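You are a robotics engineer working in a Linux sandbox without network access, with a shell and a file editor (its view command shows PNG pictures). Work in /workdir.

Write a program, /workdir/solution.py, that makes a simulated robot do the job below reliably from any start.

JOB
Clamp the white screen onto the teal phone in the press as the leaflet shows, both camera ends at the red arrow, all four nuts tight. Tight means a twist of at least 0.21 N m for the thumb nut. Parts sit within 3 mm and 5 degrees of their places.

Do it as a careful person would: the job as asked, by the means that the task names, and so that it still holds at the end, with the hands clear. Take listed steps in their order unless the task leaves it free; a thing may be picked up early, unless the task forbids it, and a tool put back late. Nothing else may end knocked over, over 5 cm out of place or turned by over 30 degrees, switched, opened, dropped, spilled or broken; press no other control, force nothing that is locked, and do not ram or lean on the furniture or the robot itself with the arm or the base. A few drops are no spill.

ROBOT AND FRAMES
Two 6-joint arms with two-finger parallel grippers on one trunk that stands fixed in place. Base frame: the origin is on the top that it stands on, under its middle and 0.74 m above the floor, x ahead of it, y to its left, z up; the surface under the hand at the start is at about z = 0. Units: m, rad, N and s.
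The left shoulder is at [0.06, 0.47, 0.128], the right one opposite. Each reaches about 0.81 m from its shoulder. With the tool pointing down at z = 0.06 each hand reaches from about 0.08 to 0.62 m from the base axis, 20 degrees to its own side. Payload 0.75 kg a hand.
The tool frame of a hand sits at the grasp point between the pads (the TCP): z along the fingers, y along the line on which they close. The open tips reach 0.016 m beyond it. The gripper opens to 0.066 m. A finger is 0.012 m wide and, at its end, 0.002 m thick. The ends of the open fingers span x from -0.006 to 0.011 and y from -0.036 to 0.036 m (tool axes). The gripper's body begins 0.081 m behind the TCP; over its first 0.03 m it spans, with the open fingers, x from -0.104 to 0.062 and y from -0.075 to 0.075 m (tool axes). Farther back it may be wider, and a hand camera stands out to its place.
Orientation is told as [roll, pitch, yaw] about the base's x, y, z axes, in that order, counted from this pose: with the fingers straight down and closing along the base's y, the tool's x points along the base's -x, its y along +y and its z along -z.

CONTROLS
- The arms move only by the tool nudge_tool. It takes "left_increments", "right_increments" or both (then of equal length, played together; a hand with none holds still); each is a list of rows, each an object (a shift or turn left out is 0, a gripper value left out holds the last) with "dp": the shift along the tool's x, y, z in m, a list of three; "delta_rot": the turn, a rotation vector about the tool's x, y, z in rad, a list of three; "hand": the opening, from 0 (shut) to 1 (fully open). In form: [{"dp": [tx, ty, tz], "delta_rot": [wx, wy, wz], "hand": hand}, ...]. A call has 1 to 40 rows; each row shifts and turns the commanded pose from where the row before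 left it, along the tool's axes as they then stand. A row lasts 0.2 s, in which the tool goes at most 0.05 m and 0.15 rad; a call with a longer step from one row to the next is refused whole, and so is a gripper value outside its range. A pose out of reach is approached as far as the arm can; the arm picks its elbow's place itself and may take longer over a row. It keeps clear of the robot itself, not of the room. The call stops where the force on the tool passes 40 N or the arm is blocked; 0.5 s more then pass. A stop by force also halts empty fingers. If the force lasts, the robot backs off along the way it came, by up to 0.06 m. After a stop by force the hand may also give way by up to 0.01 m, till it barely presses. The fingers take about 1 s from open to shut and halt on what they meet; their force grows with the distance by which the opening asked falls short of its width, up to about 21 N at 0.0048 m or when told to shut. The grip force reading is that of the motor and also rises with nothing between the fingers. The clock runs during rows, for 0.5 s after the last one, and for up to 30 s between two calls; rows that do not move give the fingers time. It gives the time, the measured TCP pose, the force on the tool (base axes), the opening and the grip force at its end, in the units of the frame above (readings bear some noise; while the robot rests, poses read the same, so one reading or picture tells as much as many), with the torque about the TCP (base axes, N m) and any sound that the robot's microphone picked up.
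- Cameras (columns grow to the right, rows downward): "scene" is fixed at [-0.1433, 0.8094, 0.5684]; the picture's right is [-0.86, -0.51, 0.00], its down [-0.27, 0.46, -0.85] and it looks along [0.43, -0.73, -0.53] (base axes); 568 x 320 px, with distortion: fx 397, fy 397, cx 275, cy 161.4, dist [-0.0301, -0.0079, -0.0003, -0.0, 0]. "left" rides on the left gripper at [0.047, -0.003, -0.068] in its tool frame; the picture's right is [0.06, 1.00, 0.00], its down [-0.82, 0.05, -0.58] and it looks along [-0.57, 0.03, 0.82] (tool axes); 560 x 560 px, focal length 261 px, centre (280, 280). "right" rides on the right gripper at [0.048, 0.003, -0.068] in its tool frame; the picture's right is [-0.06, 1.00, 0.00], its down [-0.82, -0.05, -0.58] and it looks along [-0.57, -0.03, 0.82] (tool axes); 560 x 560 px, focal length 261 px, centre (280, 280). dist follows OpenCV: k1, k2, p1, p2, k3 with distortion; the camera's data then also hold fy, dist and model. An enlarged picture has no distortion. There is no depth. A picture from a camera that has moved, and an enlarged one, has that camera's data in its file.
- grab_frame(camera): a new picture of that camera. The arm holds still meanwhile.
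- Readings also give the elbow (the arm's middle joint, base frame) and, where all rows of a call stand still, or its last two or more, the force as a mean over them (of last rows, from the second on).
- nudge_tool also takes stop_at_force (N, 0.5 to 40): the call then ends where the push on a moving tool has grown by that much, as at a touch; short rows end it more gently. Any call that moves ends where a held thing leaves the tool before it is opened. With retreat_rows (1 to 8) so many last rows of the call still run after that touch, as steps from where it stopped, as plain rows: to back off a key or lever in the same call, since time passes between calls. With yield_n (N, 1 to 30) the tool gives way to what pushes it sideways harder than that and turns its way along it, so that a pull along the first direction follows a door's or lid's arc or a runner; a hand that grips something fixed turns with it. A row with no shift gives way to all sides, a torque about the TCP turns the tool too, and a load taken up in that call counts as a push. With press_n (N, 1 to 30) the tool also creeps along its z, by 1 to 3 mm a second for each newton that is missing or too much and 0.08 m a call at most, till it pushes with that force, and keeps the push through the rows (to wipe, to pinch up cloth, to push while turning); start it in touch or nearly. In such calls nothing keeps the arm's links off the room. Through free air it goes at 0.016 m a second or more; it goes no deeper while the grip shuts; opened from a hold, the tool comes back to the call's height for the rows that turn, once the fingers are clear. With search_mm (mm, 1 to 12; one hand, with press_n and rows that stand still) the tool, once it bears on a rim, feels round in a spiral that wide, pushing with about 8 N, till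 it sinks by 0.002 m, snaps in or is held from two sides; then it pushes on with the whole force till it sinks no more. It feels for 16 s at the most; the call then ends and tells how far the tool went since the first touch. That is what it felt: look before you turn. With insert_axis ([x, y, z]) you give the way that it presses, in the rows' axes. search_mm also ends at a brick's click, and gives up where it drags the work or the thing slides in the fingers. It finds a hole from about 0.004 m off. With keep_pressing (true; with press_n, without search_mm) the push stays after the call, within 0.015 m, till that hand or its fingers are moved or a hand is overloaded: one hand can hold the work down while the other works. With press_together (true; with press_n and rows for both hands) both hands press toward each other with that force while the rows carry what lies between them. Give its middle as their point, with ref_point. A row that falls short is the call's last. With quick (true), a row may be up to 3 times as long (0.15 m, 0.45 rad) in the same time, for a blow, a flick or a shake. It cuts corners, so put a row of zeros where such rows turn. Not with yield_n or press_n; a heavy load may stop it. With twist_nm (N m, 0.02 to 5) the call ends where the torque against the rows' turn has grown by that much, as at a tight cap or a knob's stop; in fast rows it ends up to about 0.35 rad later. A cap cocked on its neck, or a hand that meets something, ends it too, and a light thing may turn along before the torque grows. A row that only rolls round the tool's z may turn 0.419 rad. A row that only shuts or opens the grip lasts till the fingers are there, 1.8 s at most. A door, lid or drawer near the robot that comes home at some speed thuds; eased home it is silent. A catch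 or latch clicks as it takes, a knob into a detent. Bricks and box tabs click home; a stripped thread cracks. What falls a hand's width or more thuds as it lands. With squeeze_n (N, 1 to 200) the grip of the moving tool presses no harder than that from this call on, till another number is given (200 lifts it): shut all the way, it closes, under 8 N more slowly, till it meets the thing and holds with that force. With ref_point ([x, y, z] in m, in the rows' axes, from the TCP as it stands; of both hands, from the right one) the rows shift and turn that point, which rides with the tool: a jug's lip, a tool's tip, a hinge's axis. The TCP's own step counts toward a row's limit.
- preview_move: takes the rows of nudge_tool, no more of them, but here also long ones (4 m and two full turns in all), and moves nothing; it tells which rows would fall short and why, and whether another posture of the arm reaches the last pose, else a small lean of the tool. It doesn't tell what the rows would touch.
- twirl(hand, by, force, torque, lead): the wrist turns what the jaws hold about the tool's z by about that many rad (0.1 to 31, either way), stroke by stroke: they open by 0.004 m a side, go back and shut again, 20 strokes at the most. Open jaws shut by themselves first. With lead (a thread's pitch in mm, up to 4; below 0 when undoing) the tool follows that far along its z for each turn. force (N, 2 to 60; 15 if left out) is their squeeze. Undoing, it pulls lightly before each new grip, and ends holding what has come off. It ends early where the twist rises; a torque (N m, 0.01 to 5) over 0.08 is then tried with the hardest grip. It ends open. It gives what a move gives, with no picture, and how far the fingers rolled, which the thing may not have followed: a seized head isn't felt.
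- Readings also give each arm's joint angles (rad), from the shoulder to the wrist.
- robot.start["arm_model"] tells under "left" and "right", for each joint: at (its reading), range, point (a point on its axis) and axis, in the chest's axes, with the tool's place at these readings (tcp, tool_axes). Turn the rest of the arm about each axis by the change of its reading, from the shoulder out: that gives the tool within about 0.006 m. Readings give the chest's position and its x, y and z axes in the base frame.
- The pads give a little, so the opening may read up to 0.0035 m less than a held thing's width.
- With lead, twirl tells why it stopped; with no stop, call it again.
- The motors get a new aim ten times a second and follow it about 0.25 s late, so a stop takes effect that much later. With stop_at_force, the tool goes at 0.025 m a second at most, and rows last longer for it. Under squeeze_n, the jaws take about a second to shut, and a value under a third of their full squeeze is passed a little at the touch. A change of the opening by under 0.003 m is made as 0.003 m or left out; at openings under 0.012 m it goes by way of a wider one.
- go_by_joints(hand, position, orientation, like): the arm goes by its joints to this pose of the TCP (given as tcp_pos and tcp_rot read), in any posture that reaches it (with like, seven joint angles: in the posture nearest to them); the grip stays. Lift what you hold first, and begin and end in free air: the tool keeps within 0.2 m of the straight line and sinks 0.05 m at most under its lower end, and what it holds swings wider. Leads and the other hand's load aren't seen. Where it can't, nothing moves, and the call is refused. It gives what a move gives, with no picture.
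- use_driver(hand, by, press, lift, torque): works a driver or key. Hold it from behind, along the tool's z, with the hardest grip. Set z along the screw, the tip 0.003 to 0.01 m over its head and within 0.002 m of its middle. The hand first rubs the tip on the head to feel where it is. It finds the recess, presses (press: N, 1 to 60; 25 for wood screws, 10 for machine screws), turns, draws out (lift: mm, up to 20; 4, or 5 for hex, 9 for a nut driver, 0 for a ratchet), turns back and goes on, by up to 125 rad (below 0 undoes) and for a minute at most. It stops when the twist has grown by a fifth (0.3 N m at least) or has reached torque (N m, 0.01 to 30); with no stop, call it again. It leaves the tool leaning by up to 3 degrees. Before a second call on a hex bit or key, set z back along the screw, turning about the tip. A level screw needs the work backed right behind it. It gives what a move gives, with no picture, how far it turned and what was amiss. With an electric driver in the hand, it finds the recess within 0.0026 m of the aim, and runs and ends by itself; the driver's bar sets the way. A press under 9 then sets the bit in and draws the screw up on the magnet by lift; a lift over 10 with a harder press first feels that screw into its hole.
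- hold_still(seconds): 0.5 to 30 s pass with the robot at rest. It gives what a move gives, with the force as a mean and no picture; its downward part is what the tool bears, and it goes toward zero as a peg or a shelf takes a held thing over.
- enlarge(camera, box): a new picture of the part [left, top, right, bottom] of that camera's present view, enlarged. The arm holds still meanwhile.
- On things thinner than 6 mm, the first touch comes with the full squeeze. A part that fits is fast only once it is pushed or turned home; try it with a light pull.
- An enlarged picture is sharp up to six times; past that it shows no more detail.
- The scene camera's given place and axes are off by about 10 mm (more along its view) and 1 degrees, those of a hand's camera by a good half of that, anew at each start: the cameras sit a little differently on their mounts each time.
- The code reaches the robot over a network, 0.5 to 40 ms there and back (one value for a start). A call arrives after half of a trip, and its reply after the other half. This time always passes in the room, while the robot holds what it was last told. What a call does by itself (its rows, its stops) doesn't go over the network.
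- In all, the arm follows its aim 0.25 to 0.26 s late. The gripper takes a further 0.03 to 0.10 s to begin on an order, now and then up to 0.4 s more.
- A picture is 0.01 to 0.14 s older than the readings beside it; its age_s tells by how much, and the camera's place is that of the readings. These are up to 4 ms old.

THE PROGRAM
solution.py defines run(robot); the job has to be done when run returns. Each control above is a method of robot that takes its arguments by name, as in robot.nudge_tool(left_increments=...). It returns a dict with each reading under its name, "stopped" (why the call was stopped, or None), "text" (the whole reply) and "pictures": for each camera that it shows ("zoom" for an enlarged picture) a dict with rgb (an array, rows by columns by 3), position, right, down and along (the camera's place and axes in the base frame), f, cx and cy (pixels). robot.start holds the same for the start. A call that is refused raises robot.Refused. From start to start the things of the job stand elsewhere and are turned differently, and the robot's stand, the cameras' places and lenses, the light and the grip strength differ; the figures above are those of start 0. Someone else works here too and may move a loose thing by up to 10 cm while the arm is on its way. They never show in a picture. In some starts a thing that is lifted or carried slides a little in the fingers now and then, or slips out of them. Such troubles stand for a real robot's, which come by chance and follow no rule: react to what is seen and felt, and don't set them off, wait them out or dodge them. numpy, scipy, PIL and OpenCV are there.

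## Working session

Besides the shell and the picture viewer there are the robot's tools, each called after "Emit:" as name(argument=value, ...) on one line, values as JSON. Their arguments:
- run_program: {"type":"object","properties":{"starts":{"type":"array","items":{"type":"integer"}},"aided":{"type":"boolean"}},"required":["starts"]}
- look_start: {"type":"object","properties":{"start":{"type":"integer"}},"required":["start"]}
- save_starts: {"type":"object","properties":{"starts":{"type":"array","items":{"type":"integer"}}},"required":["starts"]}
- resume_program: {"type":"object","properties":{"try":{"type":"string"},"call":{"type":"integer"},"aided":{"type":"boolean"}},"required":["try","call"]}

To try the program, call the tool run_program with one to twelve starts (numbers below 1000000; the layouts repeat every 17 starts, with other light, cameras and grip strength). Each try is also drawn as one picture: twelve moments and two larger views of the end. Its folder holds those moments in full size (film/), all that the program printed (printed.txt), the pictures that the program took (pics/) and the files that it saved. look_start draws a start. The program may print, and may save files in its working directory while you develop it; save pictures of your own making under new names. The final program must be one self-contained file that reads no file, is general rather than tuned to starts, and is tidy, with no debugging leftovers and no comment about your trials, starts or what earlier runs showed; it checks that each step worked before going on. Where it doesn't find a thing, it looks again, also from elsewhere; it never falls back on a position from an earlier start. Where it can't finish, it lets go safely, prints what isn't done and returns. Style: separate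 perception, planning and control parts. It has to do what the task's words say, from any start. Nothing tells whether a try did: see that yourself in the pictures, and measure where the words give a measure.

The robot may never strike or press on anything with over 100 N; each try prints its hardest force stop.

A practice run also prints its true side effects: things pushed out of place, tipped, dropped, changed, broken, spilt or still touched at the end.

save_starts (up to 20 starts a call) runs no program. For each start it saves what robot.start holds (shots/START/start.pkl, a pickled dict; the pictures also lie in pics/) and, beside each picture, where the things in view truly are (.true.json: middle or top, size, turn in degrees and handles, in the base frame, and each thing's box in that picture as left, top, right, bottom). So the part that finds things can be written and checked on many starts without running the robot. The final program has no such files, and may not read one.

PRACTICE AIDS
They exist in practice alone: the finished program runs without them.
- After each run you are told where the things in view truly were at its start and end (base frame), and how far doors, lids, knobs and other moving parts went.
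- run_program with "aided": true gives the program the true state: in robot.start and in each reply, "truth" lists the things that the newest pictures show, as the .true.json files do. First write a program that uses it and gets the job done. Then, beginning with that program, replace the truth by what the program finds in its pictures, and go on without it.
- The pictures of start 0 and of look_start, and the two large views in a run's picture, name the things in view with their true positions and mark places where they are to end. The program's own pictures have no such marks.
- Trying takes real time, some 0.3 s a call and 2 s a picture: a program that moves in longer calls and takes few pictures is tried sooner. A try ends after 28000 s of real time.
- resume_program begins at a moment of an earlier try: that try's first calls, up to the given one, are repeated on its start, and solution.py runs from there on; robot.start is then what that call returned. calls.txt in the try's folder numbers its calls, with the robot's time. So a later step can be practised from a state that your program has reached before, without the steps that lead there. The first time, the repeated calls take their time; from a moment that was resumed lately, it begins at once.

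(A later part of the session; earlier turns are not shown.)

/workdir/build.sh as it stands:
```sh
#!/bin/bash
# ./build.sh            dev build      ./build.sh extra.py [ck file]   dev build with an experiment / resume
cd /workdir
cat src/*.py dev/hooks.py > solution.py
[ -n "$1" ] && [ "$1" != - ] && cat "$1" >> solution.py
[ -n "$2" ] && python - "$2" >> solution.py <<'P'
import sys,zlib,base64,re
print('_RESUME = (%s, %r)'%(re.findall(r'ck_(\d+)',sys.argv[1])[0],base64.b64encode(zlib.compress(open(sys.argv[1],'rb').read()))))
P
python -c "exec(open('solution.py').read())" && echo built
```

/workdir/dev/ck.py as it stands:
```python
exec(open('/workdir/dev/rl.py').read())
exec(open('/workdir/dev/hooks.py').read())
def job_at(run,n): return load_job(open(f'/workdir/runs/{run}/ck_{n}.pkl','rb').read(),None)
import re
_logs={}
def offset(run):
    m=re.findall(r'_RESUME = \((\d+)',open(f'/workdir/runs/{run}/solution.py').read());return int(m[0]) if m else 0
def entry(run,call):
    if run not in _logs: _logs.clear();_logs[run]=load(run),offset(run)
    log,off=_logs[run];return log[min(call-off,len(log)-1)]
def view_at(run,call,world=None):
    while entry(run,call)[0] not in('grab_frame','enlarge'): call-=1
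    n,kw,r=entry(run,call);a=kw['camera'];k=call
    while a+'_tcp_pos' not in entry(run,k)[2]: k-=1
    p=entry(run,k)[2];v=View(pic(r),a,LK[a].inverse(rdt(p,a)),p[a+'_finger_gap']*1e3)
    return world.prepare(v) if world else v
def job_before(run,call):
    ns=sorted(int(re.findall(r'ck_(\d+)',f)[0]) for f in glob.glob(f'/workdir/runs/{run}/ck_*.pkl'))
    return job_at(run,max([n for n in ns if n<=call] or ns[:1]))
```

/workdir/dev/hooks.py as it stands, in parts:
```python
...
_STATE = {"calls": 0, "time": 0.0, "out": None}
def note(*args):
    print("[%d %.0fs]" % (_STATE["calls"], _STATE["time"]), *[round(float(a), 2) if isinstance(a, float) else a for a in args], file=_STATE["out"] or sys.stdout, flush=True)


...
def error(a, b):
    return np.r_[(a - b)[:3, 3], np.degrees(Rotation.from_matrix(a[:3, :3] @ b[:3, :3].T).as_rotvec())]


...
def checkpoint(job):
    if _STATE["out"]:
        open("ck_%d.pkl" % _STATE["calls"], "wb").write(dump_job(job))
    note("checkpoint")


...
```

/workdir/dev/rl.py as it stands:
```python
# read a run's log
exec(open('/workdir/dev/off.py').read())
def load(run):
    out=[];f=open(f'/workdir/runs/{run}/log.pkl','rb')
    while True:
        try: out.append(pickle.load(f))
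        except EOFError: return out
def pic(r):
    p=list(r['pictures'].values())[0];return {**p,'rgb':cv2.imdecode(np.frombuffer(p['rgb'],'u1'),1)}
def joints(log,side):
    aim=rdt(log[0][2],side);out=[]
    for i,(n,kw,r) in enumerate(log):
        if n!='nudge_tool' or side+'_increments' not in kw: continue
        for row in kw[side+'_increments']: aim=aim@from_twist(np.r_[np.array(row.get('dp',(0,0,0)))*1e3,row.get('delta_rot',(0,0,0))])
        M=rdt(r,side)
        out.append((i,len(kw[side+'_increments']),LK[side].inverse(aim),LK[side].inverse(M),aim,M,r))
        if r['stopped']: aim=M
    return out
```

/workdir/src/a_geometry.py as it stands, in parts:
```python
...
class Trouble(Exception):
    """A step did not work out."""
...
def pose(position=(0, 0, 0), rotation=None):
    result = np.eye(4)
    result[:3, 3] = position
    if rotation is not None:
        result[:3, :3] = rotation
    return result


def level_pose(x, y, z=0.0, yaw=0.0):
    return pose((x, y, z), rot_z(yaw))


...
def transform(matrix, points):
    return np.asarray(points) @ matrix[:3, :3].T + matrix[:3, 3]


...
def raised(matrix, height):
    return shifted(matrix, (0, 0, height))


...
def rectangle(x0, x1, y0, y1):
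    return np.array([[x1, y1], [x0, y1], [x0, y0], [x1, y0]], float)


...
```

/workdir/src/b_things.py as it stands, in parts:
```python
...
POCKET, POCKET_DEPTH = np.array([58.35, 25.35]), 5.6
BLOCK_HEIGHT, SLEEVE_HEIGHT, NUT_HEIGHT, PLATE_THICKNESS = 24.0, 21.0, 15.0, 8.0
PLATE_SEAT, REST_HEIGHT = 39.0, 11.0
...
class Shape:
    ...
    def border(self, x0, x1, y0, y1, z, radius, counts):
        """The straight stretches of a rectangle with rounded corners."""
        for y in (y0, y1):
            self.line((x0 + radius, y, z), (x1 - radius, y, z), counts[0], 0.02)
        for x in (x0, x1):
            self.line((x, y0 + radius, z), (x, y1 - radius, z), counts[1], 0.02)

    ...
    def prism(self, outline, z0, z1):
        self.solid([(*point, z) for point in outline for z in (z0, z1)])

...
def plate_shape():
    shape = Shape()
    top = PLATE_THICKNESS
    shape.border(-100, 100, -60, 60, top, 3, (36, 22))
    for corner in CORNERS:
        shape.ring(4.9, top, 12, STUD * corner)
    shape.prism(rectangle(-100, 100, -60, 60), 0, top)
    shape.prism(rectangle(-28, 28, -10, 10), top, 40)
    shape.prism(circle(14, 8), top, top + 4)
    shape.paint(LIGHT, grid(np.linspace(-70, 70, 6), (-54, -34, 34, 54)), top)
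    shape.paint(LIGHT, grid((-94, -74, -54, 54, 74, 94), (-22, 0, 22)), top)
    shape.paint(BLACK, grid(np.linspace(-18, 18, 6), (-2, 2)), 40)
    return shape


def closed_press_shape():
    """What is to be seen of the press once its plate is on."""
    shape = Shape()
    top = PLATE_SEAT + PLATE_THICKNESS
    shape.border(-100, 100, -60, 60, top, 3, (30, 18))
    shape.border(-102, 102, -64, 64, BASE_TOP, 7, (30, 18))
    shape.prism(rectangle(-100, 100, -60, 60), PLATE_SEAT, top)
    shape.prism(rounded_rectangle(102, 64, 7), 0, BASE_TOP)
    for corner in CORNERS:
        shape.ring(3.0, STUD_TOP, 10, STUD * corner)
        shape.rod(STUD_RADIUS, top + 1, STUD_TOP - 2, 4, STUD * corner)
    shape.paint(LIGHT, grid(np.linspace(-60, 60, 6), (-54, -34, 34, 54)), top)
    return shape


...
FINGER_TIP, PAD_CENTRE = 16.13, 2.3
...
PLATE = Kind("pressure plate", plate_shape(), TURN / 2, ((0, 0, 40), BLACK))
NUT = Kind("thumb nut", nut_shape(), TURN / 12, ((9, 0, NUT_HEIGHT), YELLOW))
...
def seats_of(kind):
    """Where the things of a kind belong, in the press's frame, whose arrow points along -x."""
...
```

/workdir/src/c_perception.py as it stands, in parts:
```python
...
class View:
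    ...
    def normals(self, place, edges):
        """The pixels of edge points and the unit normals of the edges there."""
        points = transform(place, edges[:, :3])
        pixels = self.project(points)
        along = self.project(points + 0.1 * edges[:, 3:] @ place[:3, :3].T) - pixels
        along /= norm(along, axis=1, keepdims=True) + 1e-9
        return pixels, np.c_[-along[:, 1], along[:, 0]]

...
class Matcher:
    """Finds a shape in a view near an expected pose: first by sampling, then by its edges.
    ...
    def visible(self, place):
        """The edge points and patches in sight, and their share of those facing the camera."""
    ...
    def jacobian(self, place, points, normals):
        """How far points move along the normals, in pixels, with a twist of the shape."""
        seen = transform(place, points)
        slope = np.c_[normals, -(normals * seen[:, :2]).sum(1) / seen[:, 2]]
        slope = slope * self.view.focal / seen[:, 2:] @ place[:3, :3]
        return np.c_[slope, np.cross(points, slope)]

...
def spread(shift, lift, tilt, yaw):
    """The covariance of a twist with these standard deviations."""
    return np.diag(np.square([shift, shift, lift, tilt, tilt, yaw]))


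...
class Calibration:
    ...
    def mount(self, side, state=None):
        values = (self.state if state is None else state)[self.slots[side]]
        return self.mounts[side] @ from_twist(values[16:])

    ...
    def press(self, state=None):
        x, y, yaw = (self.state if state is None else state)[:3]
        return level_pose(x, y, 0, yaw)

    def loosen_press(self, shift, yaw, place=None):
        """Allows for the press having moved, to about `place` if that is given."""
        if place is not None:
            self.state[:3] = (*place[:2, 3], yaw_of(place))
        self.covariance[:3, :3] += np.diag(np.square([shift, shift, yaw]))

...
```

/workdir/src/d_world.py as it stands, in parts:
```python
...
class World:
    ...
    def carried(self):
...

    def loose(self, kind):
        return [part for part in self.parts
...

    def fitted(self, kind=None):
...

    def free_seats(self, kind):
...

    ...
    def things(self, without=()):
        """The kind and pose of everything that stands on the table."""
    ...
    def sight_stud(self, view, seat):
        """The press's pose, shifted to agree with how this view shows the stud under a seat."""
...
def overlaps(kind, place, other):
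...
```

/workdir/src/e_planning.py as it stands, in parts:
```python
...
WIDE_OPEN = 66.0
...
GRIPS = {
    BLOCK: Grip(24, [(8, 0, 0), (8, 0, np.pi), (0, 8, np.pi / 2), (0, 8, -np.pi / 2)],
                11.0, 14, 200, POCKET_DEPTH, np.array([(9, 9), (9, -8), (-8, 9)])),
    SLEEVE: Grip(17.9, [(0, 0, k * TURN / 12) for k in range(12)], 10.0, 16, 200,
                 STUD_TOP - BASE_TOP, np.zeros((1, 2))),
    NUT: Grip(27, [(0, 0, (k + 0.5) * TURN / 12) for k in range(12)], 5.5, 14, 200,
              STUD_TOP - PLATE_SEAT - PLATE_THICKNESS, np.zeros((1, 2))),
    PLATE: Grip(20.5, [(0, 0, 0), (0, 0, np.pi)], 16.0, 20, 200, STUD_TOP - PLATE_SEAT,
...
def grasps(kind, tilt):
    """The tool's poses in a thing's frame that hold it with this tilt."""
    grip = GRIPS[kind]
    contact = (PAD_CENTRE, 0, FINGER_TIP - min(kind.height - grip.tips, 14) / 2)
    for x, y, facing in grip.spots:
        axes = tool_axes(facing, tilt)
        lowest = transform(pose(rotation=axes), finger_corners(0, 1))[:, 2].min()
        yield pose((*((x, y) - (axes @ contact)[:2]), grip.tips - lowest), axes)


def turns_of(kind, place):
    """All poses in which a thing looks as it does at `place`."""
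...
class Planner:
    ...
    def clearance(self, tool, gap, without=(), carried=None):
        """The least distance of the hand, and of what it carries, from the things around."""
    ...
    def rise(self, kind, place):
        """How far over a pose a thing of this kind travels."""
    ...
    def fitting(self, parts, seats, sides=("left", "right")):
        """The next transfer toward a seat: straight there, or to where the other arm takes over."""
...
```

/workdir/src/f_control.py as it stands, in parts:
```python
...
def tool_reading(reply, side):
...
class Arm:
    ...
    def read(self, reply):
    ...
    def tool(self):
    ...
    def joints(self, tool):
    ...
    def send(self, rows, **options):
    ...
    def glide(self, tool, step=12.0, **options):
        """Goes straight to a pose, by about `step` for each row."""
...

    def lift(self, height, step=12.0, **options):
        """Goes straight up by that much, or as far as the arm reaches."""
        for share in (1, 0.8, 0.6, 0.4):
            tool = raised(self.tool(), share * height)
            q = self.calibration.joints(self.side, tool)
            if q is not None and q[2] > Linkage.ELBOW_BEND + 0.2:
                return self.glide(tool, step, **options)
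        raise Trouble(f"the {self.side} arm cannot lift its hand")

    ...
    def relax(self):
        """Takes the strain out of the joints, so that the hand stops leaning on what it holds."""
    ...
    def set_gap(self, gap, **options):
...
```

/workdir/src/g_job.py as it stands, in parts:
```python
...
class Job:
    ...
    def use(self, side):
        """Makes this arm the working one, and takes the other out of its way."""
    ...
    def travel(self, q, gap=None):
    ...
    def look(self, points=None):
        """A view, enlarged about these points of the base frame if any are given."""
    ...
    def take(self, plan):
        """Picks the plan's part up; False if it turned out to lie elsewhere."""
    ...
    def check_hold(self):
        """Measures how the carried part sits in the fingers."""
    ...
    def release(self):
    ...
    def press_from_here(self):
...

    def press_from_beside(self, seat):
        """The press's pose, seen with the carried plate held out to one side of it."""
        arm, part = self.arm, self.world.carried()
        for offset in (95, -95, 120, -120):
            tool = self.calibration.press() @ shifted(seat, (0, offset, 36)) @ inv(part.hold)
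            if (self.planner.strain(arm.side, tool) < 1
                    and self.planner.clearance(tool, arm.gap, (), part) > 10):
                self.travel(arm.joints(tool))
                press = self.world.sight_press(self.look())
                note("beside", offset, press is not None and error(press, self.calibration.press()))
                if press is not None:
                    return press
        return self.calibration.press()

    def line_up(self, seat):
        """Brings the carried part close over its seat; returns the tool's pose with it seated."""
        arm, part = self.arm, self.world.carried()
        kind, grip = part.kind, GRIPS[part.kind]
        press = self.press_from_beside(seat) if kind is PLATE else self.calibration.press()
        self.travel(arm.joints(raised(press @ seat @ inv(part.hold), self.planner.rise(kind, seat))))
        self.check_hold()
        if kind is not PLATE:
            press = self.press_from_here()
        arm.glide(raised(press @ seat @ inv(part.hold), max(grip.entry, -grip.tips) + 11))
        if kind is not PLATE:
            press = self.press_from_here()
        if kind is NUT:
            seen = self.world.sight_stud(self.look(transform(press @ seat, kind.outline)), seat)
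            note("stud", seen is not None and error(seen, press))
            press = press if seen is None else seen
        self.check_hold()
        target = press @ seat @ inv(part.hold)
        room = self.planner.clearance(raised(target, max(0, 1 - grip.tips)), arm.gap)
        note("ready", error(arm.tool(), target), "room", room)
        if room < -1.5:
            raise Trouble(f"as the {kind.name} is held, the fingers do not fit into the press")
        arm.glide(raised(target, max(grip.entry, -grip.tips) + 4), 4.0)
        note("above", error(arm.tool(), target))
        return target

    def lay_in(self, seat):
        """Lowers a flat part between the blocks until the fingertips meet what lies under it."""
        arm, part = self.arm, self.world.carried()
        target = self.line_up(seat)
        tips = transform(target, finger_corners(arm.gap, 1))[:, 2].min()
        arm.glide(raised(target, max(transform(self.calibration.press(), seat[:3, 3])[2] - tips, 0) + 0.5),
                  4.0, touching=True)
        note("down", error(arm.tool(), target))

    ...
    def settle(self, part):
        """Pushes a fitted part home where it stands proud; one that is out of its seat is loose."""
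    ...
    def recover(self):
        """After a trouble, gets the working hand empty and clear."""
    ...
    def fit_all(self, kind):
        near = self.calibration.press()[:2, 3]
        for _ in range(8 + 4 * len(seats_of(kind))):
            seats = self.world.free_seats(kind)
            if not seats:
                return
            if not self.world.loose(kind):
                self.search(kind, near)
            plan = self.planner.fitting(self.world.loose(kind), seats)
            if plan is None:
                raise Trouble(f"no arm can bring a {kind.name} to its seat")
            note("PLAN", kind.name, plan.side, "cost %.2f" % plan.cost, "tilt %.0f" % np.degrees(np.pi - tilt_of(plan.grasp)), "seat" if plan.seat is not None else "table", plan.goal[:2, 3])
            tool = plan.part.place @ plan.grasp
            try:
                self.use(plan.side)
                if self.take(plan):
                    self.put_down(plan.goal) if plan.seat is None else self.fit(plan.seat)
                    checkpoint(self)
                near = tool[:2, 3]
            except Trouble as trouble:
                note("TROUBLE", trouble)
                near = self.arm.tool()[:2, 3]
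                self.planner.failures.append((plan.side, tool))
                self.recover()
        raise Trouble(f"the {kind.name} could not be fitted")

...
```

```bash
cd /workdir; cat >> dev/hooks.py <<'P'


def truth(name, near=None):
    T = [t for t in _STATE.get("truth", []) if name in t["name"]]
    if near is not None:
        T.sort(key=lambda t: norm(np.array(t["centre"]) * 1e3 - near))
    return [(np.array(t["centre"]) * 1e3, t["yaw"], t["tilt"], t["foot_top_z"]) for t in T[:1]]


def brief(r):
    return [l for l in r["text"].split("\n") if not l.startswith(("left", "right_tcp", "right_joint", "right_elbow", "right_wrist", "right_f", "right_g", "chest", "time"))]
P
cat > dev/n1.py <<'P'


def _main(job):
    arm = job.arm = job.arms["right"]
    world, cal = job.world, job.calibration
    job.planner.failures = []
    part = world.fitted(PLATE)[0]
    part.seat = seats_of(PLATE)[0]
    try:
        job.settle(part)
    except Trouble as t:
        note(t)
        job.recover()
    job.fit_all(PLATE)
    note(truth("plate"))
    plan = job.planner.fitting(world.loose(NUT), world.free_seats(NUT), ("right",))
    note("PLAN", plan.cost, plan.goal[:3, 3])
    job.use("right")
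    assert job.take(plan)
    target = job.line_up(plan.seat)
    top = plan.goal[:3, 3]
    checkpoint(job)
    arm.glide(raised(target, 9 - 5), 3.0, touching=True)
    note("down", error(arm.tool(), target), truth("nut", top), arm.reply["right_wrist_force"], arm.q)
    job.look()
    for k in range(9):
        r = arm.robot.twirl(hand="right", by=6.28, force=15, lead=1.25, torque=0.26)
        arm.read(r)
        note(r["text"].replace("\n", "|") if k == 0 else brief(r))
        note("twirl", error(arm.tool(), target), truth("nut", top), r["right_wrist_force"], r["right_ft_torque"], arm.q, arm.gap)
        job.look()
P
./build.sh dev/n1.py runs/018_start5/ck_456.pkl
```

```text
built
```

Emit:
resume_program(try="018_start5", call=456, aided=true)

```text
start 5: the program ran to its end; ended at 1171 s after 94 calls; force stops 0; side effects: pr nut3 is still touched; picture: runs/020_start5/film.png
truly, at the start (base frame, m): press base middle [0.256, -0.012, 0.028], turned -165.0 degrees; silicone pad middle [0.285, 0.18, 0.013], turned -84.0 degrees; teal phone body middle [0.271, 0.329, 0.014], turned -84.0 degrees; screen bezel middle [0.373, 0.188, 0.012], turned -84.0 degrees; white touch screen middle [0.359, 0.338, 0.012], turned -84.0 degrees; yellow cushion middle [0.461, 0.197, 0.014], turned -84.0 degrees; corner block middle [0.243, -0.341, 0.012], turned 142.0 degrees; spacer sleeve middle [0.177, -0.265, 0.011], turned 175.0 degrees; corner block middle [0.113, -0.216, 0.012], turned 76.0 degrees; spacer sleeve middle [0.48, 0.07, 0.011], turned -4.0 degrees; corner block middle [0.273, -0.256, 0.012], turned 102.0 degrees; spacer sleeve middle [0.251, -0.168, 0.011], turned -73.0 degrees; corner block middle [0.448, -0.151, 0.012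], turned -81.0 degrees; spacer sleeve middle [0.338, -0.463, 0.011], turned 159.0 degrees; pressure plate middle [0.512, -0.38, 0.02], turned -3.0 degrees; thumb nut middle [0.409, -0.024, 0.008], turned 145.0 degrees
truly, at the end (base frame, m): press base middle [0.256, -0.012, 0.028], turned -165.0 degrees; spacer sleeve middle [0.185, -0.079, 0.029], turned -56.0 degrees; pressure plate middle [0.257, -0.011, 0.059], turned 15.0 degrees; thumb nut middle [0.409, -0.024, 0.008], turned 145.0 degrees; thumb nut middle [0.469, -0.093, 0.008], turned 49.0 degrees; thumb nut middle [0.185, -0.079, 0.057], turned 133.0 degrees; phone parts rest middle [0.362, 0.263, 0.006], turned -84.0 degrees; press leaflet middle [0.631, -0.023, 0.133], turned -89.0 degrees
```

```bash
cd /workdir; cat runs/020_start5/out.txt | cut -c1-900
```

```text
[459 627s] RESULT pressure plate sup 0.94 col 1.00 seen 0.85 [ 2.74  1.14 18.15  0.16 -0.22 -0.97]
[459 627s] the pressure plate is not in its seat
[461 630s] PLAN pressure plate right cost 0.07 tilt 0 seat [255.81 -11.74]
[470 640s] take pressure plate at [259.4  -10.47  57.08] err [-0.17 -0.16  2.93  0.25 -0.21  0.14]
[474 644s] hold [ 1.71  0.12  2.72 -0.35 -0.65 -0.2 ] gap 19.8 SLID
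[477 646s] beside 95 False
[480 648s] beside 120 False
[483 651s] hold [-0.21  0.18  0.05  0.24 -0.14 -0.01] gap 19.8 
[486 653s] hold [ 0.05 -0.06 -0.02 -0.14 -0.01 -0.  ] gap 19.8 
[486 653s] ready [-0.49  0.11 27.19  0.27  0.02  0.21] room 21.6
[487 654s] above [-0.89 -1.05 21.28  0.04  0.02 -0.13]
[488 656s] try [-0.7  -0.79 11.06  0.19 -0.11 -0.01]
[488 656s] in [-0.7  -0.79 11.06  0.19 -0.11 -0.01]
[489 658s] down [-0.21  0.46  1.54  0.2  -0.17 -0.  ]
[495 666s] RESULT pressure plate sup 0.99 col 1.00 seen 0.71 [ 0.11  1.3   1.15 -0.2  -0.08 -0.27]
[495 666s] checkpoint
[495 666s] [(array([256., -11.,  59.]), 15.0, 0, [0.039, 0.079])]
[495 666s] PLAN 0.0 [184.86 -78.82  47.  ]
[503 677s] take thumb nut at [ 360.07 -330.66   -0.48] err [-0.42 -1.04 -1.48 -0.13 -0.07 -0.17]
[507 681s] hold [-0.28 -0.18 -0.27  1.12  0.13 10.07] gap 25.1 
[510 686s] hold [-0.04  0.01  0.07 -0.1  -0.01 -0.15] gap 25.1 
[512 686s] press [ 0.11  0.13 -0.09  0.11 -0.08  0.01]
[515 689s] press False
[517 690s] stud False
[519 690s] hold [ 0.05  0.02 -0.05 -0.07  0.09 -0.04] gap 25.1 
[519 690s] ready [-0.27 -0.2  16.39 -0.55 -0.38  0.21] room 3.53
[520 692s] above [-1.87  0.01 12.67 -0.12 -0.05  0.33]
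[520 692s] checkpoint
[521 693s] down [-0.79 -0.37  8.54  0.27 -0.14  0.22] [(array([185., -79.,  63.]), -40.0, 0, [0.056, 0.071])] [-2.9, -7.7, 13.3] [1.25 0.27 1.74 0.02 1.12 0.04]
[524 745s] time: 745.3|left_tcp_pos: [0.3136, 0.492, 0.2189]|left_tcp_rot: [0.002, -0.003, 0.086]|left_wrist_force: [-0.4, 0.5, -0.8]|left_mean force: [-0.25, 0.04, 0.12]|left_ft_torque: [-0.02, 0.02, 0.01]|left_finger_gap: 0.0239|left_gripper_force: 0.2|left_joint angles: [-0.086, -0.346, 0.0, 1.957, -0.002, 1.529, 0.0]|left_elbow: [0.014, 0.4659, 0.43]|right_tcp_pos: [0.1848, -0.0783, 0.0777]|right_tcp_rot: [-0.017, 0.023, -0.872]|right_wrist_force: [-2.1, -3.6, 0.7]|right_mean force: [-1.97, -3.96, 0.84]|right_ft_torque: [-0.17, 0.2, -0.01]|right_finger_gap: 0.0601|right_gripper_force: 0.0|right_joint angles: [1.248, 0.274, 0.0, 1.721, 0.033, 1.15, 2.107]|right_elbow: [0.1039, -0.339, 0.4011]|chest position: [-0.0001, 0.0, 0.1279]|chest axes: [[1.0, 0.0, 0.0], [0.0, 1.0, 0.0], [0.0, 0.0, 1.0]]|fingers rolled: 6.283|strokes: 6
[524 745s] twirl [  -0.97    0.1    10.95   -2.41    1.28 -118.8 ] [(array([185., -79.,  62.]), -41.0, 0, [0.054, 0.069])] [-2.1, -3.6, 0.7] [-0.17, 0.2, -0.01] [1.25 0.27 1.72 0.03 1.15 2.11] 60.1
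[527 784s] ['right_mean force: [2.41, 5.13, 1.69]', 'fingers rolled: 6.283', 'strokes: 3']
[527 784s] twirl [  -1.57    0.21   10.04   -2.36    1.33 -117.94] [(array([185., -79.,  61.]), -25.0, 0, [0.053, 0.068])] [2.2, 5.3, 1.8] [-0.31, 0.05, 0.07] [1.25 0.27 1.73 0.03 1.14 2.09] 63.5
[530 870s] ['right_mean force: [-1.1, 2.53, 7.44]', 'fingers rolled: 5.585', 'strokes: 4']
[530 870s] twirl [   0.41    2.13   -0.61   -4.56    1.89 -174.79] [(array([185., -79.,  60.]), -20.0, 0, [0.052, 0.067])] [0.2, 2.3, 7.5] [-0.28, -0.01, -0.01] [1.24 0.29 1.73 0.05 1.12 3.07] 66.0
[533 900s] ODD twirl the arm has no room for the strokes ['stopped: the arm has no room for the strokes']
[533 900s] ['fingers rolled: 0.559', 'strokes: 3', 'stopped: the arm has no room for the strokes']
[533 900s] twirl [  -0.76    0.71    3.     -5.1     1.39 -154.14] [(array([185., -79.,  59.]), -55.0, 0, [0.052, 0.067])] [2.9, 8.2, 2.8] [-0.27, 0.12, 0.06] [1.24 0.29 1.72 0.06 1.14 2.7 ] 26.0
[536 938s] ['right_mean force: [1.35, 1.25, -1.85]', 'fingers rolled: 6.283', 'strokes: 4']
[536 938s] twirl [  -1.17   -0.37    0.5    -4.59    0.99 -154.  ] [(array([185., -79.,  58.]), -59.0, 0, [0.051, 0.066])] [2.0, 1.8, -0.7] [0.3, -0.02, -0.04] [1.24 0.29 1.73 0.05 1.14 2.71] 40.6
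[539 990s] ['right_mean force: [0.84, 1.91, 0.95]', 'fingers rolled: 6.283', 'strokes: 6']
[539 990s] twirl [  -0.86   -0.38    0.69   -5.24    1.18 -160.68] [(array([185., -79.,  57.]), -66.0, 0, [0.049, 0.064])] [1.6, 3.8, 1.9] [-0.14, 0.1, 0.04] [1.24 0.29 1.73 0.06 1.14 2.82] 39.4
[542 1084s] ODD twirl the twist at the wrist rose to the torque asked for ['stopped: the twist at the wrist rose to the torque asked for']
[542 1084s] ['right_mean force: [-0.84, -1.21, 1.88]', 'fingers rolled: 2.112', 'strokes: 4', 'stopped: the twist at the wrist rose to the torque asked for']
[542 1084s] twirl [  -1.25   -1.09   -0.02   -5.37    2.04 -112.29] [(array([185., -79.,  56.]), 142.0, 0, [0.049, 0.064])] [-0.9, -2.0, 1.0] [-0.28, 0.19, -0.01] [1.23 0.3  1.72 0.07 1.15 1.96] 66.0
[545 1163s] ['right_mean force: [-4.07, -9.04, -0.32]', 'fingers rolled: 2.094', 'strokes: 3']
[545 1163s] twirl [   5.44   11.48    1.91   -6.81   -0.26 -153.29] [(array([185., -79.,  57.]), 133.0, 0, [0.049, 0.064])] [-4.4, -8.5, -0.9] [-0.08, -0.07, 0.01] [1.23 0.35 1.64 0.06 1.2  2.68] 65.7
[548 1170s] ODD twirl the jaws are shut, and hold nothing ['stopped: the jaws are shut, and hold nothing']
[548 1170s] ['right_mean force: [-6.14, -0.72, -2.2]', 'fingers rolled: 0.0', 'strokes: 0', 'stopped: the jaws are shut, and hold nothing']
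[548 1170s] twirl [  -1.07   18.45    3.61   -7.2     1.44 -152.93] [(array([185., -79.,  57.]), 133.0, 0, [0.049, 0.064])] [-6.0, -2.3, -2.8] [0.37, -0.18, -0.01] [1.24 0.35 1.63 0.08 1.19 2.68] 0.0
[550 1171s] end; real 1158 s, cpu 8 s
```

```bash
cd /workdir; python tmp/v.py 020_start5 4 400 477 480 495 512 515 517 519 523 526 532 541 544
```

```text
(no output)
```

View /workdir/tmp/a.png

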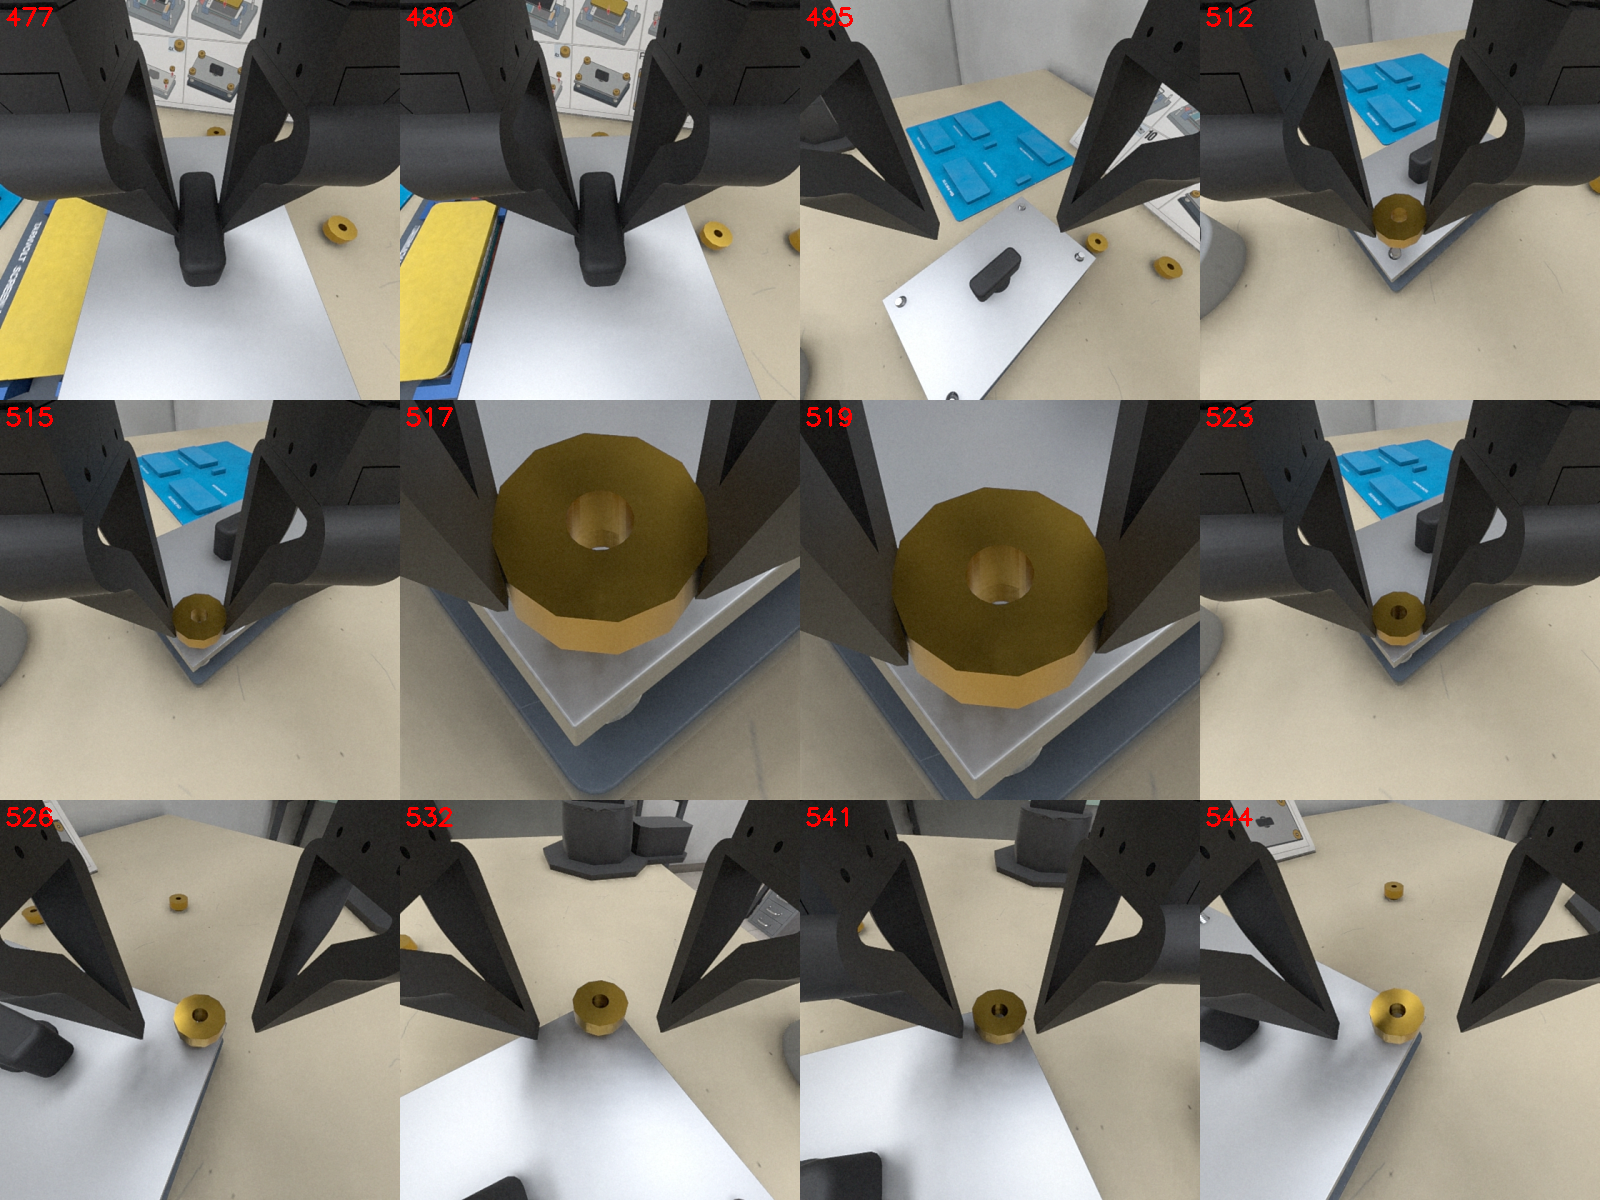

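```bash
cd /workdir; cat > tmp/p2.py <<'P'
exec(open('/workdir/dev/ck.py').read())
job=job_at('020_start5',495);w=job.world;cal=job.calibration
np.set_printoptions(precision=4)
for s in cal.slots: print(s,cal.state[cal.slots[s]][6:10],np.sqrt(np.diag(cal.covariance))[cal.slots[s]][6:10])
for r in ('017_start0','017_start9'):
    c=job_before(r,999).calibration
    for s in c.slots: print(s,c.state[c.slots[s]][6:10],np.sqrt(np.diag(c.covariance))[c.slots[s]][6:10])
np.set_printoptions(precision=2)
v=view_at('020_start5',477,w);p=w.fitted(PLATE)[0];p.seat=None
hold=inv(list(grasps(PLATE,0))[0]);p.hold=hold
res=[]
for dz in (36,60,90):
  for dx in range(-120,121,30):
    for dy in (80,100,120,140,160):
        tool=cal.press()@level_pose(dx,dy,39+dz)@inv(hold);cam=tool@cal.mount('right');into=inv(cam)
        m=Matcher(v,BASE.shape,[(k.shape,into@pl) for k,pl in w.things([BASE])]+[(PLATE.shape,inv(cal.mount('right'))@hold)])
        e,_,seen=m.visible(into@cal.press())
        if len(e)<12: continue
        px,n=v.normals(into@cal.press(),e);J=m.jacobian(into@cal.press(),e[:,:3],n)
        C=inv(J.T@J*16*min(1,30/len(e))+inv(spread(3,3,.003,.003)))
        res.append((np.sqrt(C[0,0]+C[1,1]),dx,dy,dz,seen,np.sqrt(np.diag(C))[:3]))
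for r in sorted(res,key=lambda r:-r[4])[:14]: print(r)
P
python tmp/p2.py
```

```text
left [0.0004 0.0005 0.0072 0.0021] [0.0002 0.0019 0.0063 0.0038]
right [ 0.0002 -0.001   0.0127  0.0048] [0.0002 0.0013 0.0053 0.003 ]
left [ 0.0001  0.0022 -0.0004 -0.0046] [0.0002 0.0016 0.0072 0.0033]
right [-0.0001  0.0012  0.009  -0.0007] [0.0002 0.0021 0.0101 0.004 ]
left [-0.0001 -0.0001  0.0009  0.0039] [0.0002 0.0022 0.0111 0.0046]
right [ 0.0002 -0.0004 -0.0007  0.0023] [0.0002 0.001  0.0069 0.003 ]
(np.float64(0.5049974742601792), -120, 160, 60, np.float64(0.2006079027355623), array([0.2 , 0.47, 0.37]))
(np.float64(0.48524244973857555), -120, 160, 90, np.float64(0.2), array([0.17, 0.45, 0.48]))
(np.float64(0.35828025496768534), -120, 140, 60, np.float64(0.191044776119403), array([0.15, 0.33, 0.29]))
(np.float64(0.5943936475694569), -90, 160, 60, np.float64(0.1875), array([0.14, 0.58, 0.54]))
(np.float64(0.18296931827857468), 0, 160, 90, np.float64(0.1833810888252149), array([0.05, 0.18, 0.21]))
(np.float64(0.6781201597395589), -90, 160, 90, np.float64(0.18128654970760233), array([0.17, 0.66, 0.71]))
(np.float64(0.6242191557374538), -60, 160, 90, np.float64(0.17595307917888564), array([0.07, 0.62, 0.67]))
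(np.float64(0.5416529630675609), -120, 140, 36, np.float64(0.17522658610271905), array([0.2 , 0.5 , 0.47]))
(np.float64(0.5461139673302124), -60, 160, 60, np.float64(0.17404129793510326), array([0.07, 0.54, 0.51]))
(np.float64(0.40677961454312433), -90, 140, 36, np.float64(0.17365269461077845), array([0.12, 0.39, 0.29]))
(np.float64(0.26168361217527053), -120, 120, 36, np.float64(0.1701492537313433), array([0.12, 0.23, 0.29]))
(np.float64(0.3734396038154401), -90, 160, 36, np.float64(0.16716417910447762), array([0.1 , 0.36, 0.26]))
(np.float64(0.5731114022912368), -30, 160, 90, np.float64(0.16666666666666666), array([0.07, 0.57, 0.63]))
(np.float64(0.5202887703361638), -120, 160, 36, np.float64(0.1651376146788991), array([0.18, 0.49, 0.5 ]))
```

```bash
cd /workdir; ls shots/0 shots/0/pics; cat > tmp/p3.py <<'P'
exec(open('/workdir/dev/off.py').read())
import json
for s in range(17):
    T={}
    for f in glob.glob(f'/workdir/shots/{s}/**/*.true.json',recursive=True):
        j=json.load(open(f));j=j if isinstance(j,list) else j.get('things',j)
        for t in j: T[(t['name'],tuple(t['centre']))]=t
    b=[t for t in T.values() if t['name']=='press base'][0];c=np.array(b['centre'][:2])*1e3;yaw=np.radians(b['yaw'])
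    def far(dx,dy,dt):
        P=transform(level_pose(c[0]+dx,c[1]+dy,0,yaw+dt),np.c_[STUD*np.array(CORNERS),np.zeros(4)])[:,:2]
        return np.minimum(norm(P-(60,470),axis=1),norm(P-(60,-470),axis=1)),P
    d,P=far(0,0,0)
    best=lambda R,A:min((far(r*np.cos(a),r*np.sin(a),np.radians(t))[0].max().round(),int(np.degrees(a)),t) for r in (R,) for a in np.arange(24)*np.pi/12 for t in sorted({-A,0,A}))
    print(s,c,b['yaw'],'reach',np.sort(d).round()[::-1],'post',norm(P,axis=1).min().round(),'35mm',best(35,0),'30mm 12deg',best(30,12))
P
python tmp/p3.py
```

```text
shots/0:
pics
start.pkl

shots/0/pics:
000_left.json
000_left.png
000_left.true.json
000_right.json
000_right.png
000_right.true.json
000_scene.json
000_scene.png
000_scene.true.json
0 [401.  31.] -96.0 reach [558. 534. 508. 463.] post 350.0 35mm (np.float64(525.0), 210, 0) 30mm 12deg (np.float64(528.0), 165, -12)
1 [295. -46.] 107.0 reach [491. 477. 468. 393.] post 227.0 35mm (np.float64(462.0), 150, 0) 30mm 12deg (np.float64(465.0), 150, 0)
2 [365. -20.] -90.0 reach [535. 506. 480. 447.] post 326.0 35mm (np.float64(502.0), 150, 0) 30mm 12deg (np.float64(505.0), 180, 12)
3 [302. -53.] 134.0 reach [512. 480. 471. 420.] post 210.0 35mm (np.float64(483.0), 195, 0) 30mm 12deg (np.float64(480.0), 195, -12)
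4 [392. -68.] -90.0 reach [589. 535. 493. 426.] post 346.0 35mm (np.float64(554.0), 135, 0) 30mm 12deg (np.float64(541.0), 135, 12)
5 [256. -12.] -165.0 reach [524. 494. 471. 411.] post 161.0 35mm (np.float64(493.0), 210, 0) 30mm 12deg (np.float64(495.0), 165, -12)
6 [365. -30.] -90.0 reach [543. 498. 488. 439.] post 324.0 35mm (np.float64(508.0), 135, 0) 30mm 12deg (np.float64(504.0), 165, 12)
7 [300. -32.] -5.0 reach [569. 501. 476. 427.] post 219.0 35mm (np.float64(534.0), 119, 0) 30mm 12deg (np.float64(521.0), 150, 12)
8 [339.  80.] -96.0 reach [558. 520. 455. 385.] post 284.0 35mm (np.float64(523.0), 224, 0) 30mm 12deg (np.float64(512.0), 239, -12)
9 [236. -51.] -83.0 reach [479. 457. 411. 357.] post 182.0 35mm (np.float64(444.0), 119, 0) 30mm 12deg (np.float64(441.0), 135, 12)
10 [364.  68.] -110.0 reach [544. 521. 505. 421.] post 291.0 35mm (np.float64(509.0), 224, 0) 30mm 12deg (np.float64(510.0), 195, -12)
11 [361. -32.] 90.0 reach [542. 494. 488. 435.] post 320.0 35mm (np.float64(507.0), 119, 0) 30mm 12deg (np.float64(500.0), 165, 12)
12 [382.  61.] -72.0 reach [607. 531. 461. 424.] post 337.0 35mm (np.float64(572.0), 224, 0) 30mm 12deg (np.float64(557.0), 224, -12)
13 [443. -35.] 95.0 reach [592. 561. 536. 488.] post 392.0 35mm (np.float64(558.0), 150, 0) 30mm 12deg (np.float64(559.0), 180, 12)
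14 [355. -71.] 91.0 reach [567. 519. 464. 400.] post 308.0 35mm (np.float64(532.0), 119, 0) 30mm 12deg (np.float64(520.0), 119, 12)
15 [321.  48.] 80.0 reach [515. 485. 472. 402.] post 262.0 35mm (np.float64(481.0), 224, 0) 30mm 12deg (np.float64(479.0), 195, -12)
16 [398.   0.] -2.0 reach [603. 596. 495. 491.] post 313.0 35mm (np.float64(579.0), 180, 0) 30mm 12deg (np.float64(582.0), 165, 0)
```

```bash
cd /workdir; python - <<'P'
def sub(p,a,b,n=1):
    s=open(p).read();assert a in s,(p,a);open(p,'w').write(s.replace(a,b) if n==0 else s.replace(a,b,n))
def cut(p,a,b,new=''):
    s=open(p).read();i=s.index(a);j=s.index(b,i);open(p,'w').write(s[:i]+new+s[j:])
p='src/b_things.py'
sub(p,"24.0, 21.0, 15.0, 8.0","24.0, 21.0, 15.0, 10.0")
sub(p,"""    shape.border(-100, 100, -60, 60, top, 3, (36, 22))
""","""    shape.border(-100, 100, -60, 60, top - 0.7, 3, (36, 22))
""")
sub(p,"""    shape.prism(rectangle(-100, 100, -60, 60), 0, top)
""","""    shape.prism(rectangle(-100, 100, -60, 60), 0, top - 0.7)
""")
sub(p,"""    shape.border(-100, 100, -60, 60, top, 3, (30, 18))
""","""    shape.border(-100, 100, -60, 60, top - 0.7, 3, (30, 18))
""")
sub(p,"""PLATE_SEAT, top)""","""PLATE_SEAT, top - 0.7)""")
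p='src/g_job.py'
cut(p,"    def press_from_beside","    def lay_in",'''    def line_up(self, seat):
        """Brings the carried part close over its seat; returns the tool's pose with it seated."""
        arm, part = self.arm, self.world.carried()
        kind, grip = part.kind, GRIPS[part.kind]
        press, entry = self.calibration.press(), max(grip.entry, -grip.tips)
        self.travel(arm.joints(raised(press @ seat @ inv(part.hold), self.planner.rise(kind, seat))))
        self.check_hold()
        if kind is not PLATE:
            press = self.press_from_here()
        hover = raised(press @ seat @ inv(part.hold), entry + 11)
        if kind is NUT:
            arm.glide(hover @ pose((-15, 0, 0)))
            seen = self.world.sight_stud(self.look(transform(press @ seat, kind.outline)), seat)
            note("stud", seen is not None and error(seen, press))
            press = press if seen is None else seen
        elif kind is not PLATE:
            arm.glide(hover)
            press = self.press_from_here()
        self.check_hold()
        target = press @ seat @ inv(part.hold)
        room = self.planner.clearance(raised(target, max(0, 1 - grip.tips)), arm.gap)
        note("ready", error(arm.tool(), target), "room", room)
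        if room < -1.5:
            raise Trouble(f"as the {kind.name} is held, the fingers do not fit into the press")
        arm.approach(raised(target, entry + 4), 1.0)
        note("above", error(arm.tool(), target))
        return target

''')
sub(p,"""                self.use(plan.side)
""","""                self.use(plan.side)
                if kind is PLATE and plan.seat is not None and not overlaps(kind, plan.part.place, plan.goal):
                    self.travel(self.arm.joints(raised(plan.goal @ plan.grasp, 45)), WIDE_OPEN)
                    self.calibration.loosen_press(2, 0.01)
                    self.press_from_here()
""")
p='src/f_control.py'
sub(p,"""    def lift(self""","""    def approach(self, tool, tolerance):
        \"\"\"Comes down to a pose from above, anew while it ends farther off to a side than that.\"\"\"
        for attempt in range(4):
            if attempt or norm((self.tool() - tool)[:2, 3]) > 4:
                self.glide(raised(tool, 8))
            self.glide(tool, 4.0)
            if norm((self.tool() - tool)[:2, 3]) < tolerance * (1 + attempt / 5):
                return

    def roll(self, angle, step=0.4, **options):
        \"\"\"Turns the last joint alone, by about `step` for each row.\"\"\"
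        count = int(np.ceil(abs(angle) / step))
        self.aim = self.aim @ level_pose(0, 0, 0, angle)
        self.send([{"delta_rot": [0, 0, angle / count]}] * count + [{}], **options)

    def twist(self):
        \"\"\"The torque with which the last joint turns the hand on, in N m.\"\"\"
        return -tool_reading(self.reply, self.side)[:3, 2] @ self.reply[self.side + "_ft_torque"]

    def lift(self""")
p='src/e_planning.py'
sub(p,"""    contact = (PAD_CENTRE, 0,""","""    contact = (0 if kind is NUT else PAD_CENTRE, 0,""")
sub(p,"5.5, 14, 200,\n","3.5, 14, 200,\n")
P
cat > dev/n1.py <<'P'


def _main(job):
    arm = job.arm = job.arms["right"]
    world, cal = job.world, job.calibration
    job.planner.failures = []
    part = world.fitted(PLATE)[0]
    part.seat = seats_of(PLATE)[0]
    try:
        job.settle(part)
    except Trouble as t:
        note(t)
        job.recover()
    job.fit_all(PLATE)
    note(truth("plate"))
    for n in range(2):
        seats = [s for s in world.free_seats(NUT) if norm((cal.press() @ s)[:2, 3] - (60, -470)) < 560]
        plan = job.planner.fitting(world.loose(NUT), seats, ("right",))
        note("PLAN", plan.cost, plan.goal[:3, 3])
        job.use("right")
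        assert job.take(plan)
        nut = plan.part
        seat = min(turns_of(NUT, plan.seat), key=lambda s: abs(arm.joints(cal.press() @ s @ inv(nut.hold))[5] + 2.62))
        target = job.line_up(seat)
        top = plan.goal[:3, 3]

        def tell(what):
            note(what, error(arm.tool(), target)[:5], truth("nut", top), arm.reply["right_wrist_force"], "tw %.2f q6 %.3f gap %.1f" % (arm.twist(), arm.q[5], arm.gap))
        arm.glide(raised(target, 7 - 5), 3.0, touching=True)
        tell("down")
        if n == 0:
            for k in range(6):
                arm.roll(0.87, 0.3)
                tell("first")
        else:
            arm.roll(5.24)
            tell("first")
        here = arm.tool()
        arm.glide(raised(here, 7), 3.0, touching=True)
        tell("pull")
        arm.glide(here, 3.0, touching=True)
        job.release()
        nut.seat = seat
        for k in range(10):
            arm.set_gap(40)
            arm.roll(-2.62 - arm.q[5])
            tell("back")
            arm.set_gap(0, squeeze_n=10)
            tell("shut")
            try:
                arm.roll(5.24, twist_nm=0.12)
                tell("turned")
            except Stopped:
                tell("STOP")
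                break
        arm.set_gap(40)
        arm.roll(-1.57 if arm.q[5] > 0 else 0.01)
        arm.set_gap(0, squeeze_n=200)
        tell("shut")
        if n == 0:
            for k in range(36):
                arm.roll(0.015 if k < 20 else 0.05)
                tell("step")
        else:
            for tw in (0.15, 0.2, 0.26, 0.26, 0.3):
                try:
                    arm.roll(0.7, 0.02, twist_nm=tw)
                    tell("through %.2f" % tw)
                except Stopped:
                    tell("stop %.2f" % tw)
                arm.relax()
                tell("relaxed")
        arm.relax()
        arm.set_gap(40)
        tell("open")
        arm.lift(40)
P
./build.sh dev/n1.py runs/018_start5/ck_456.pkl
```

```text
built
```

Emit:
resume_program(try="018_start5", call=456, aided=true)

```text
start 5: the program ran to its end; ended at 973 s after 205 calls; force stops 0; side effects: none; picture: runs/021_start5/film.png
truly, at the start (base frame, m): press base middle [0.256, -0.012, 0.028], turned -165.0 degrees; silicone pad middle [0.285, 0.18, 0.013], turned -84.0 degrees; teal phone body middle [0.271, 0.329, 0.014], turned -84.0 degrees; screen bezel middle [0.373, 0.188, 0.012], turned -84.0 degrees; white touch screen middle [0.359, 0.338, 0.012], turned -84.0 degrees; yellow cushion middle [0.461, 0.197, 0.014], turned -84.0 degrees; corner block middle [0.243, -0.341, 0.012], turned 142.0 degrees; spacer sleeve middle [0.177, -0.265, 0.011], turned 175.0 degrees; corner block middle [0.113, -0.216, 0.012], turned 76.0 degrees; spacer sleeve middle [0.48, 0.07, 0.011], turned -4.0 degrees; corner block middle [0.273, -0.256, 0.012], turned 102.0 degrees; spacer sleeve middle [0.251, -0.168, 0.011], turned -73.0 degrees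; corner block middle [0.448, -0.151, 0.012], turned -81.0 degrees; spacer sleeve middle [0.338, -0.463, 0.011], turned 159.0 degrees; pressure plate middle [0.512, -0.38, 0.02], turned -3.0 degrees; thumb nut middle [0.409, -0.024, 0.008], turned 145.0 degrees
truly, at the end (base frame, m): press base middle [0.256, -0.012, 0.028], turned -165.0 degrees; spacer sleeve middle [0.185, -0.079, 0.029], turned -57.0 degrees; pressure plate middle [0.256, -0.012, 0.059], turned 14.0 degrees; thumb nut middle [0.409, -0.024, 0.008], turned 145.0 degrees; thumb nut middle [0.469, -0.093, 0.008], turned 49.0 degrees; thumb nut middle [0.185, -0.079, 0.057], turned 126.0 degrees; thumb nut middle [0.351, -0.034, 0.057], turned -36.0 degrees; phone parts rest middle [0.362, 0.263, 0.006], turned -84.0 degrees; press leaflet middle [0.631, -0.023, 0.133], turned -89.0 degrees
```

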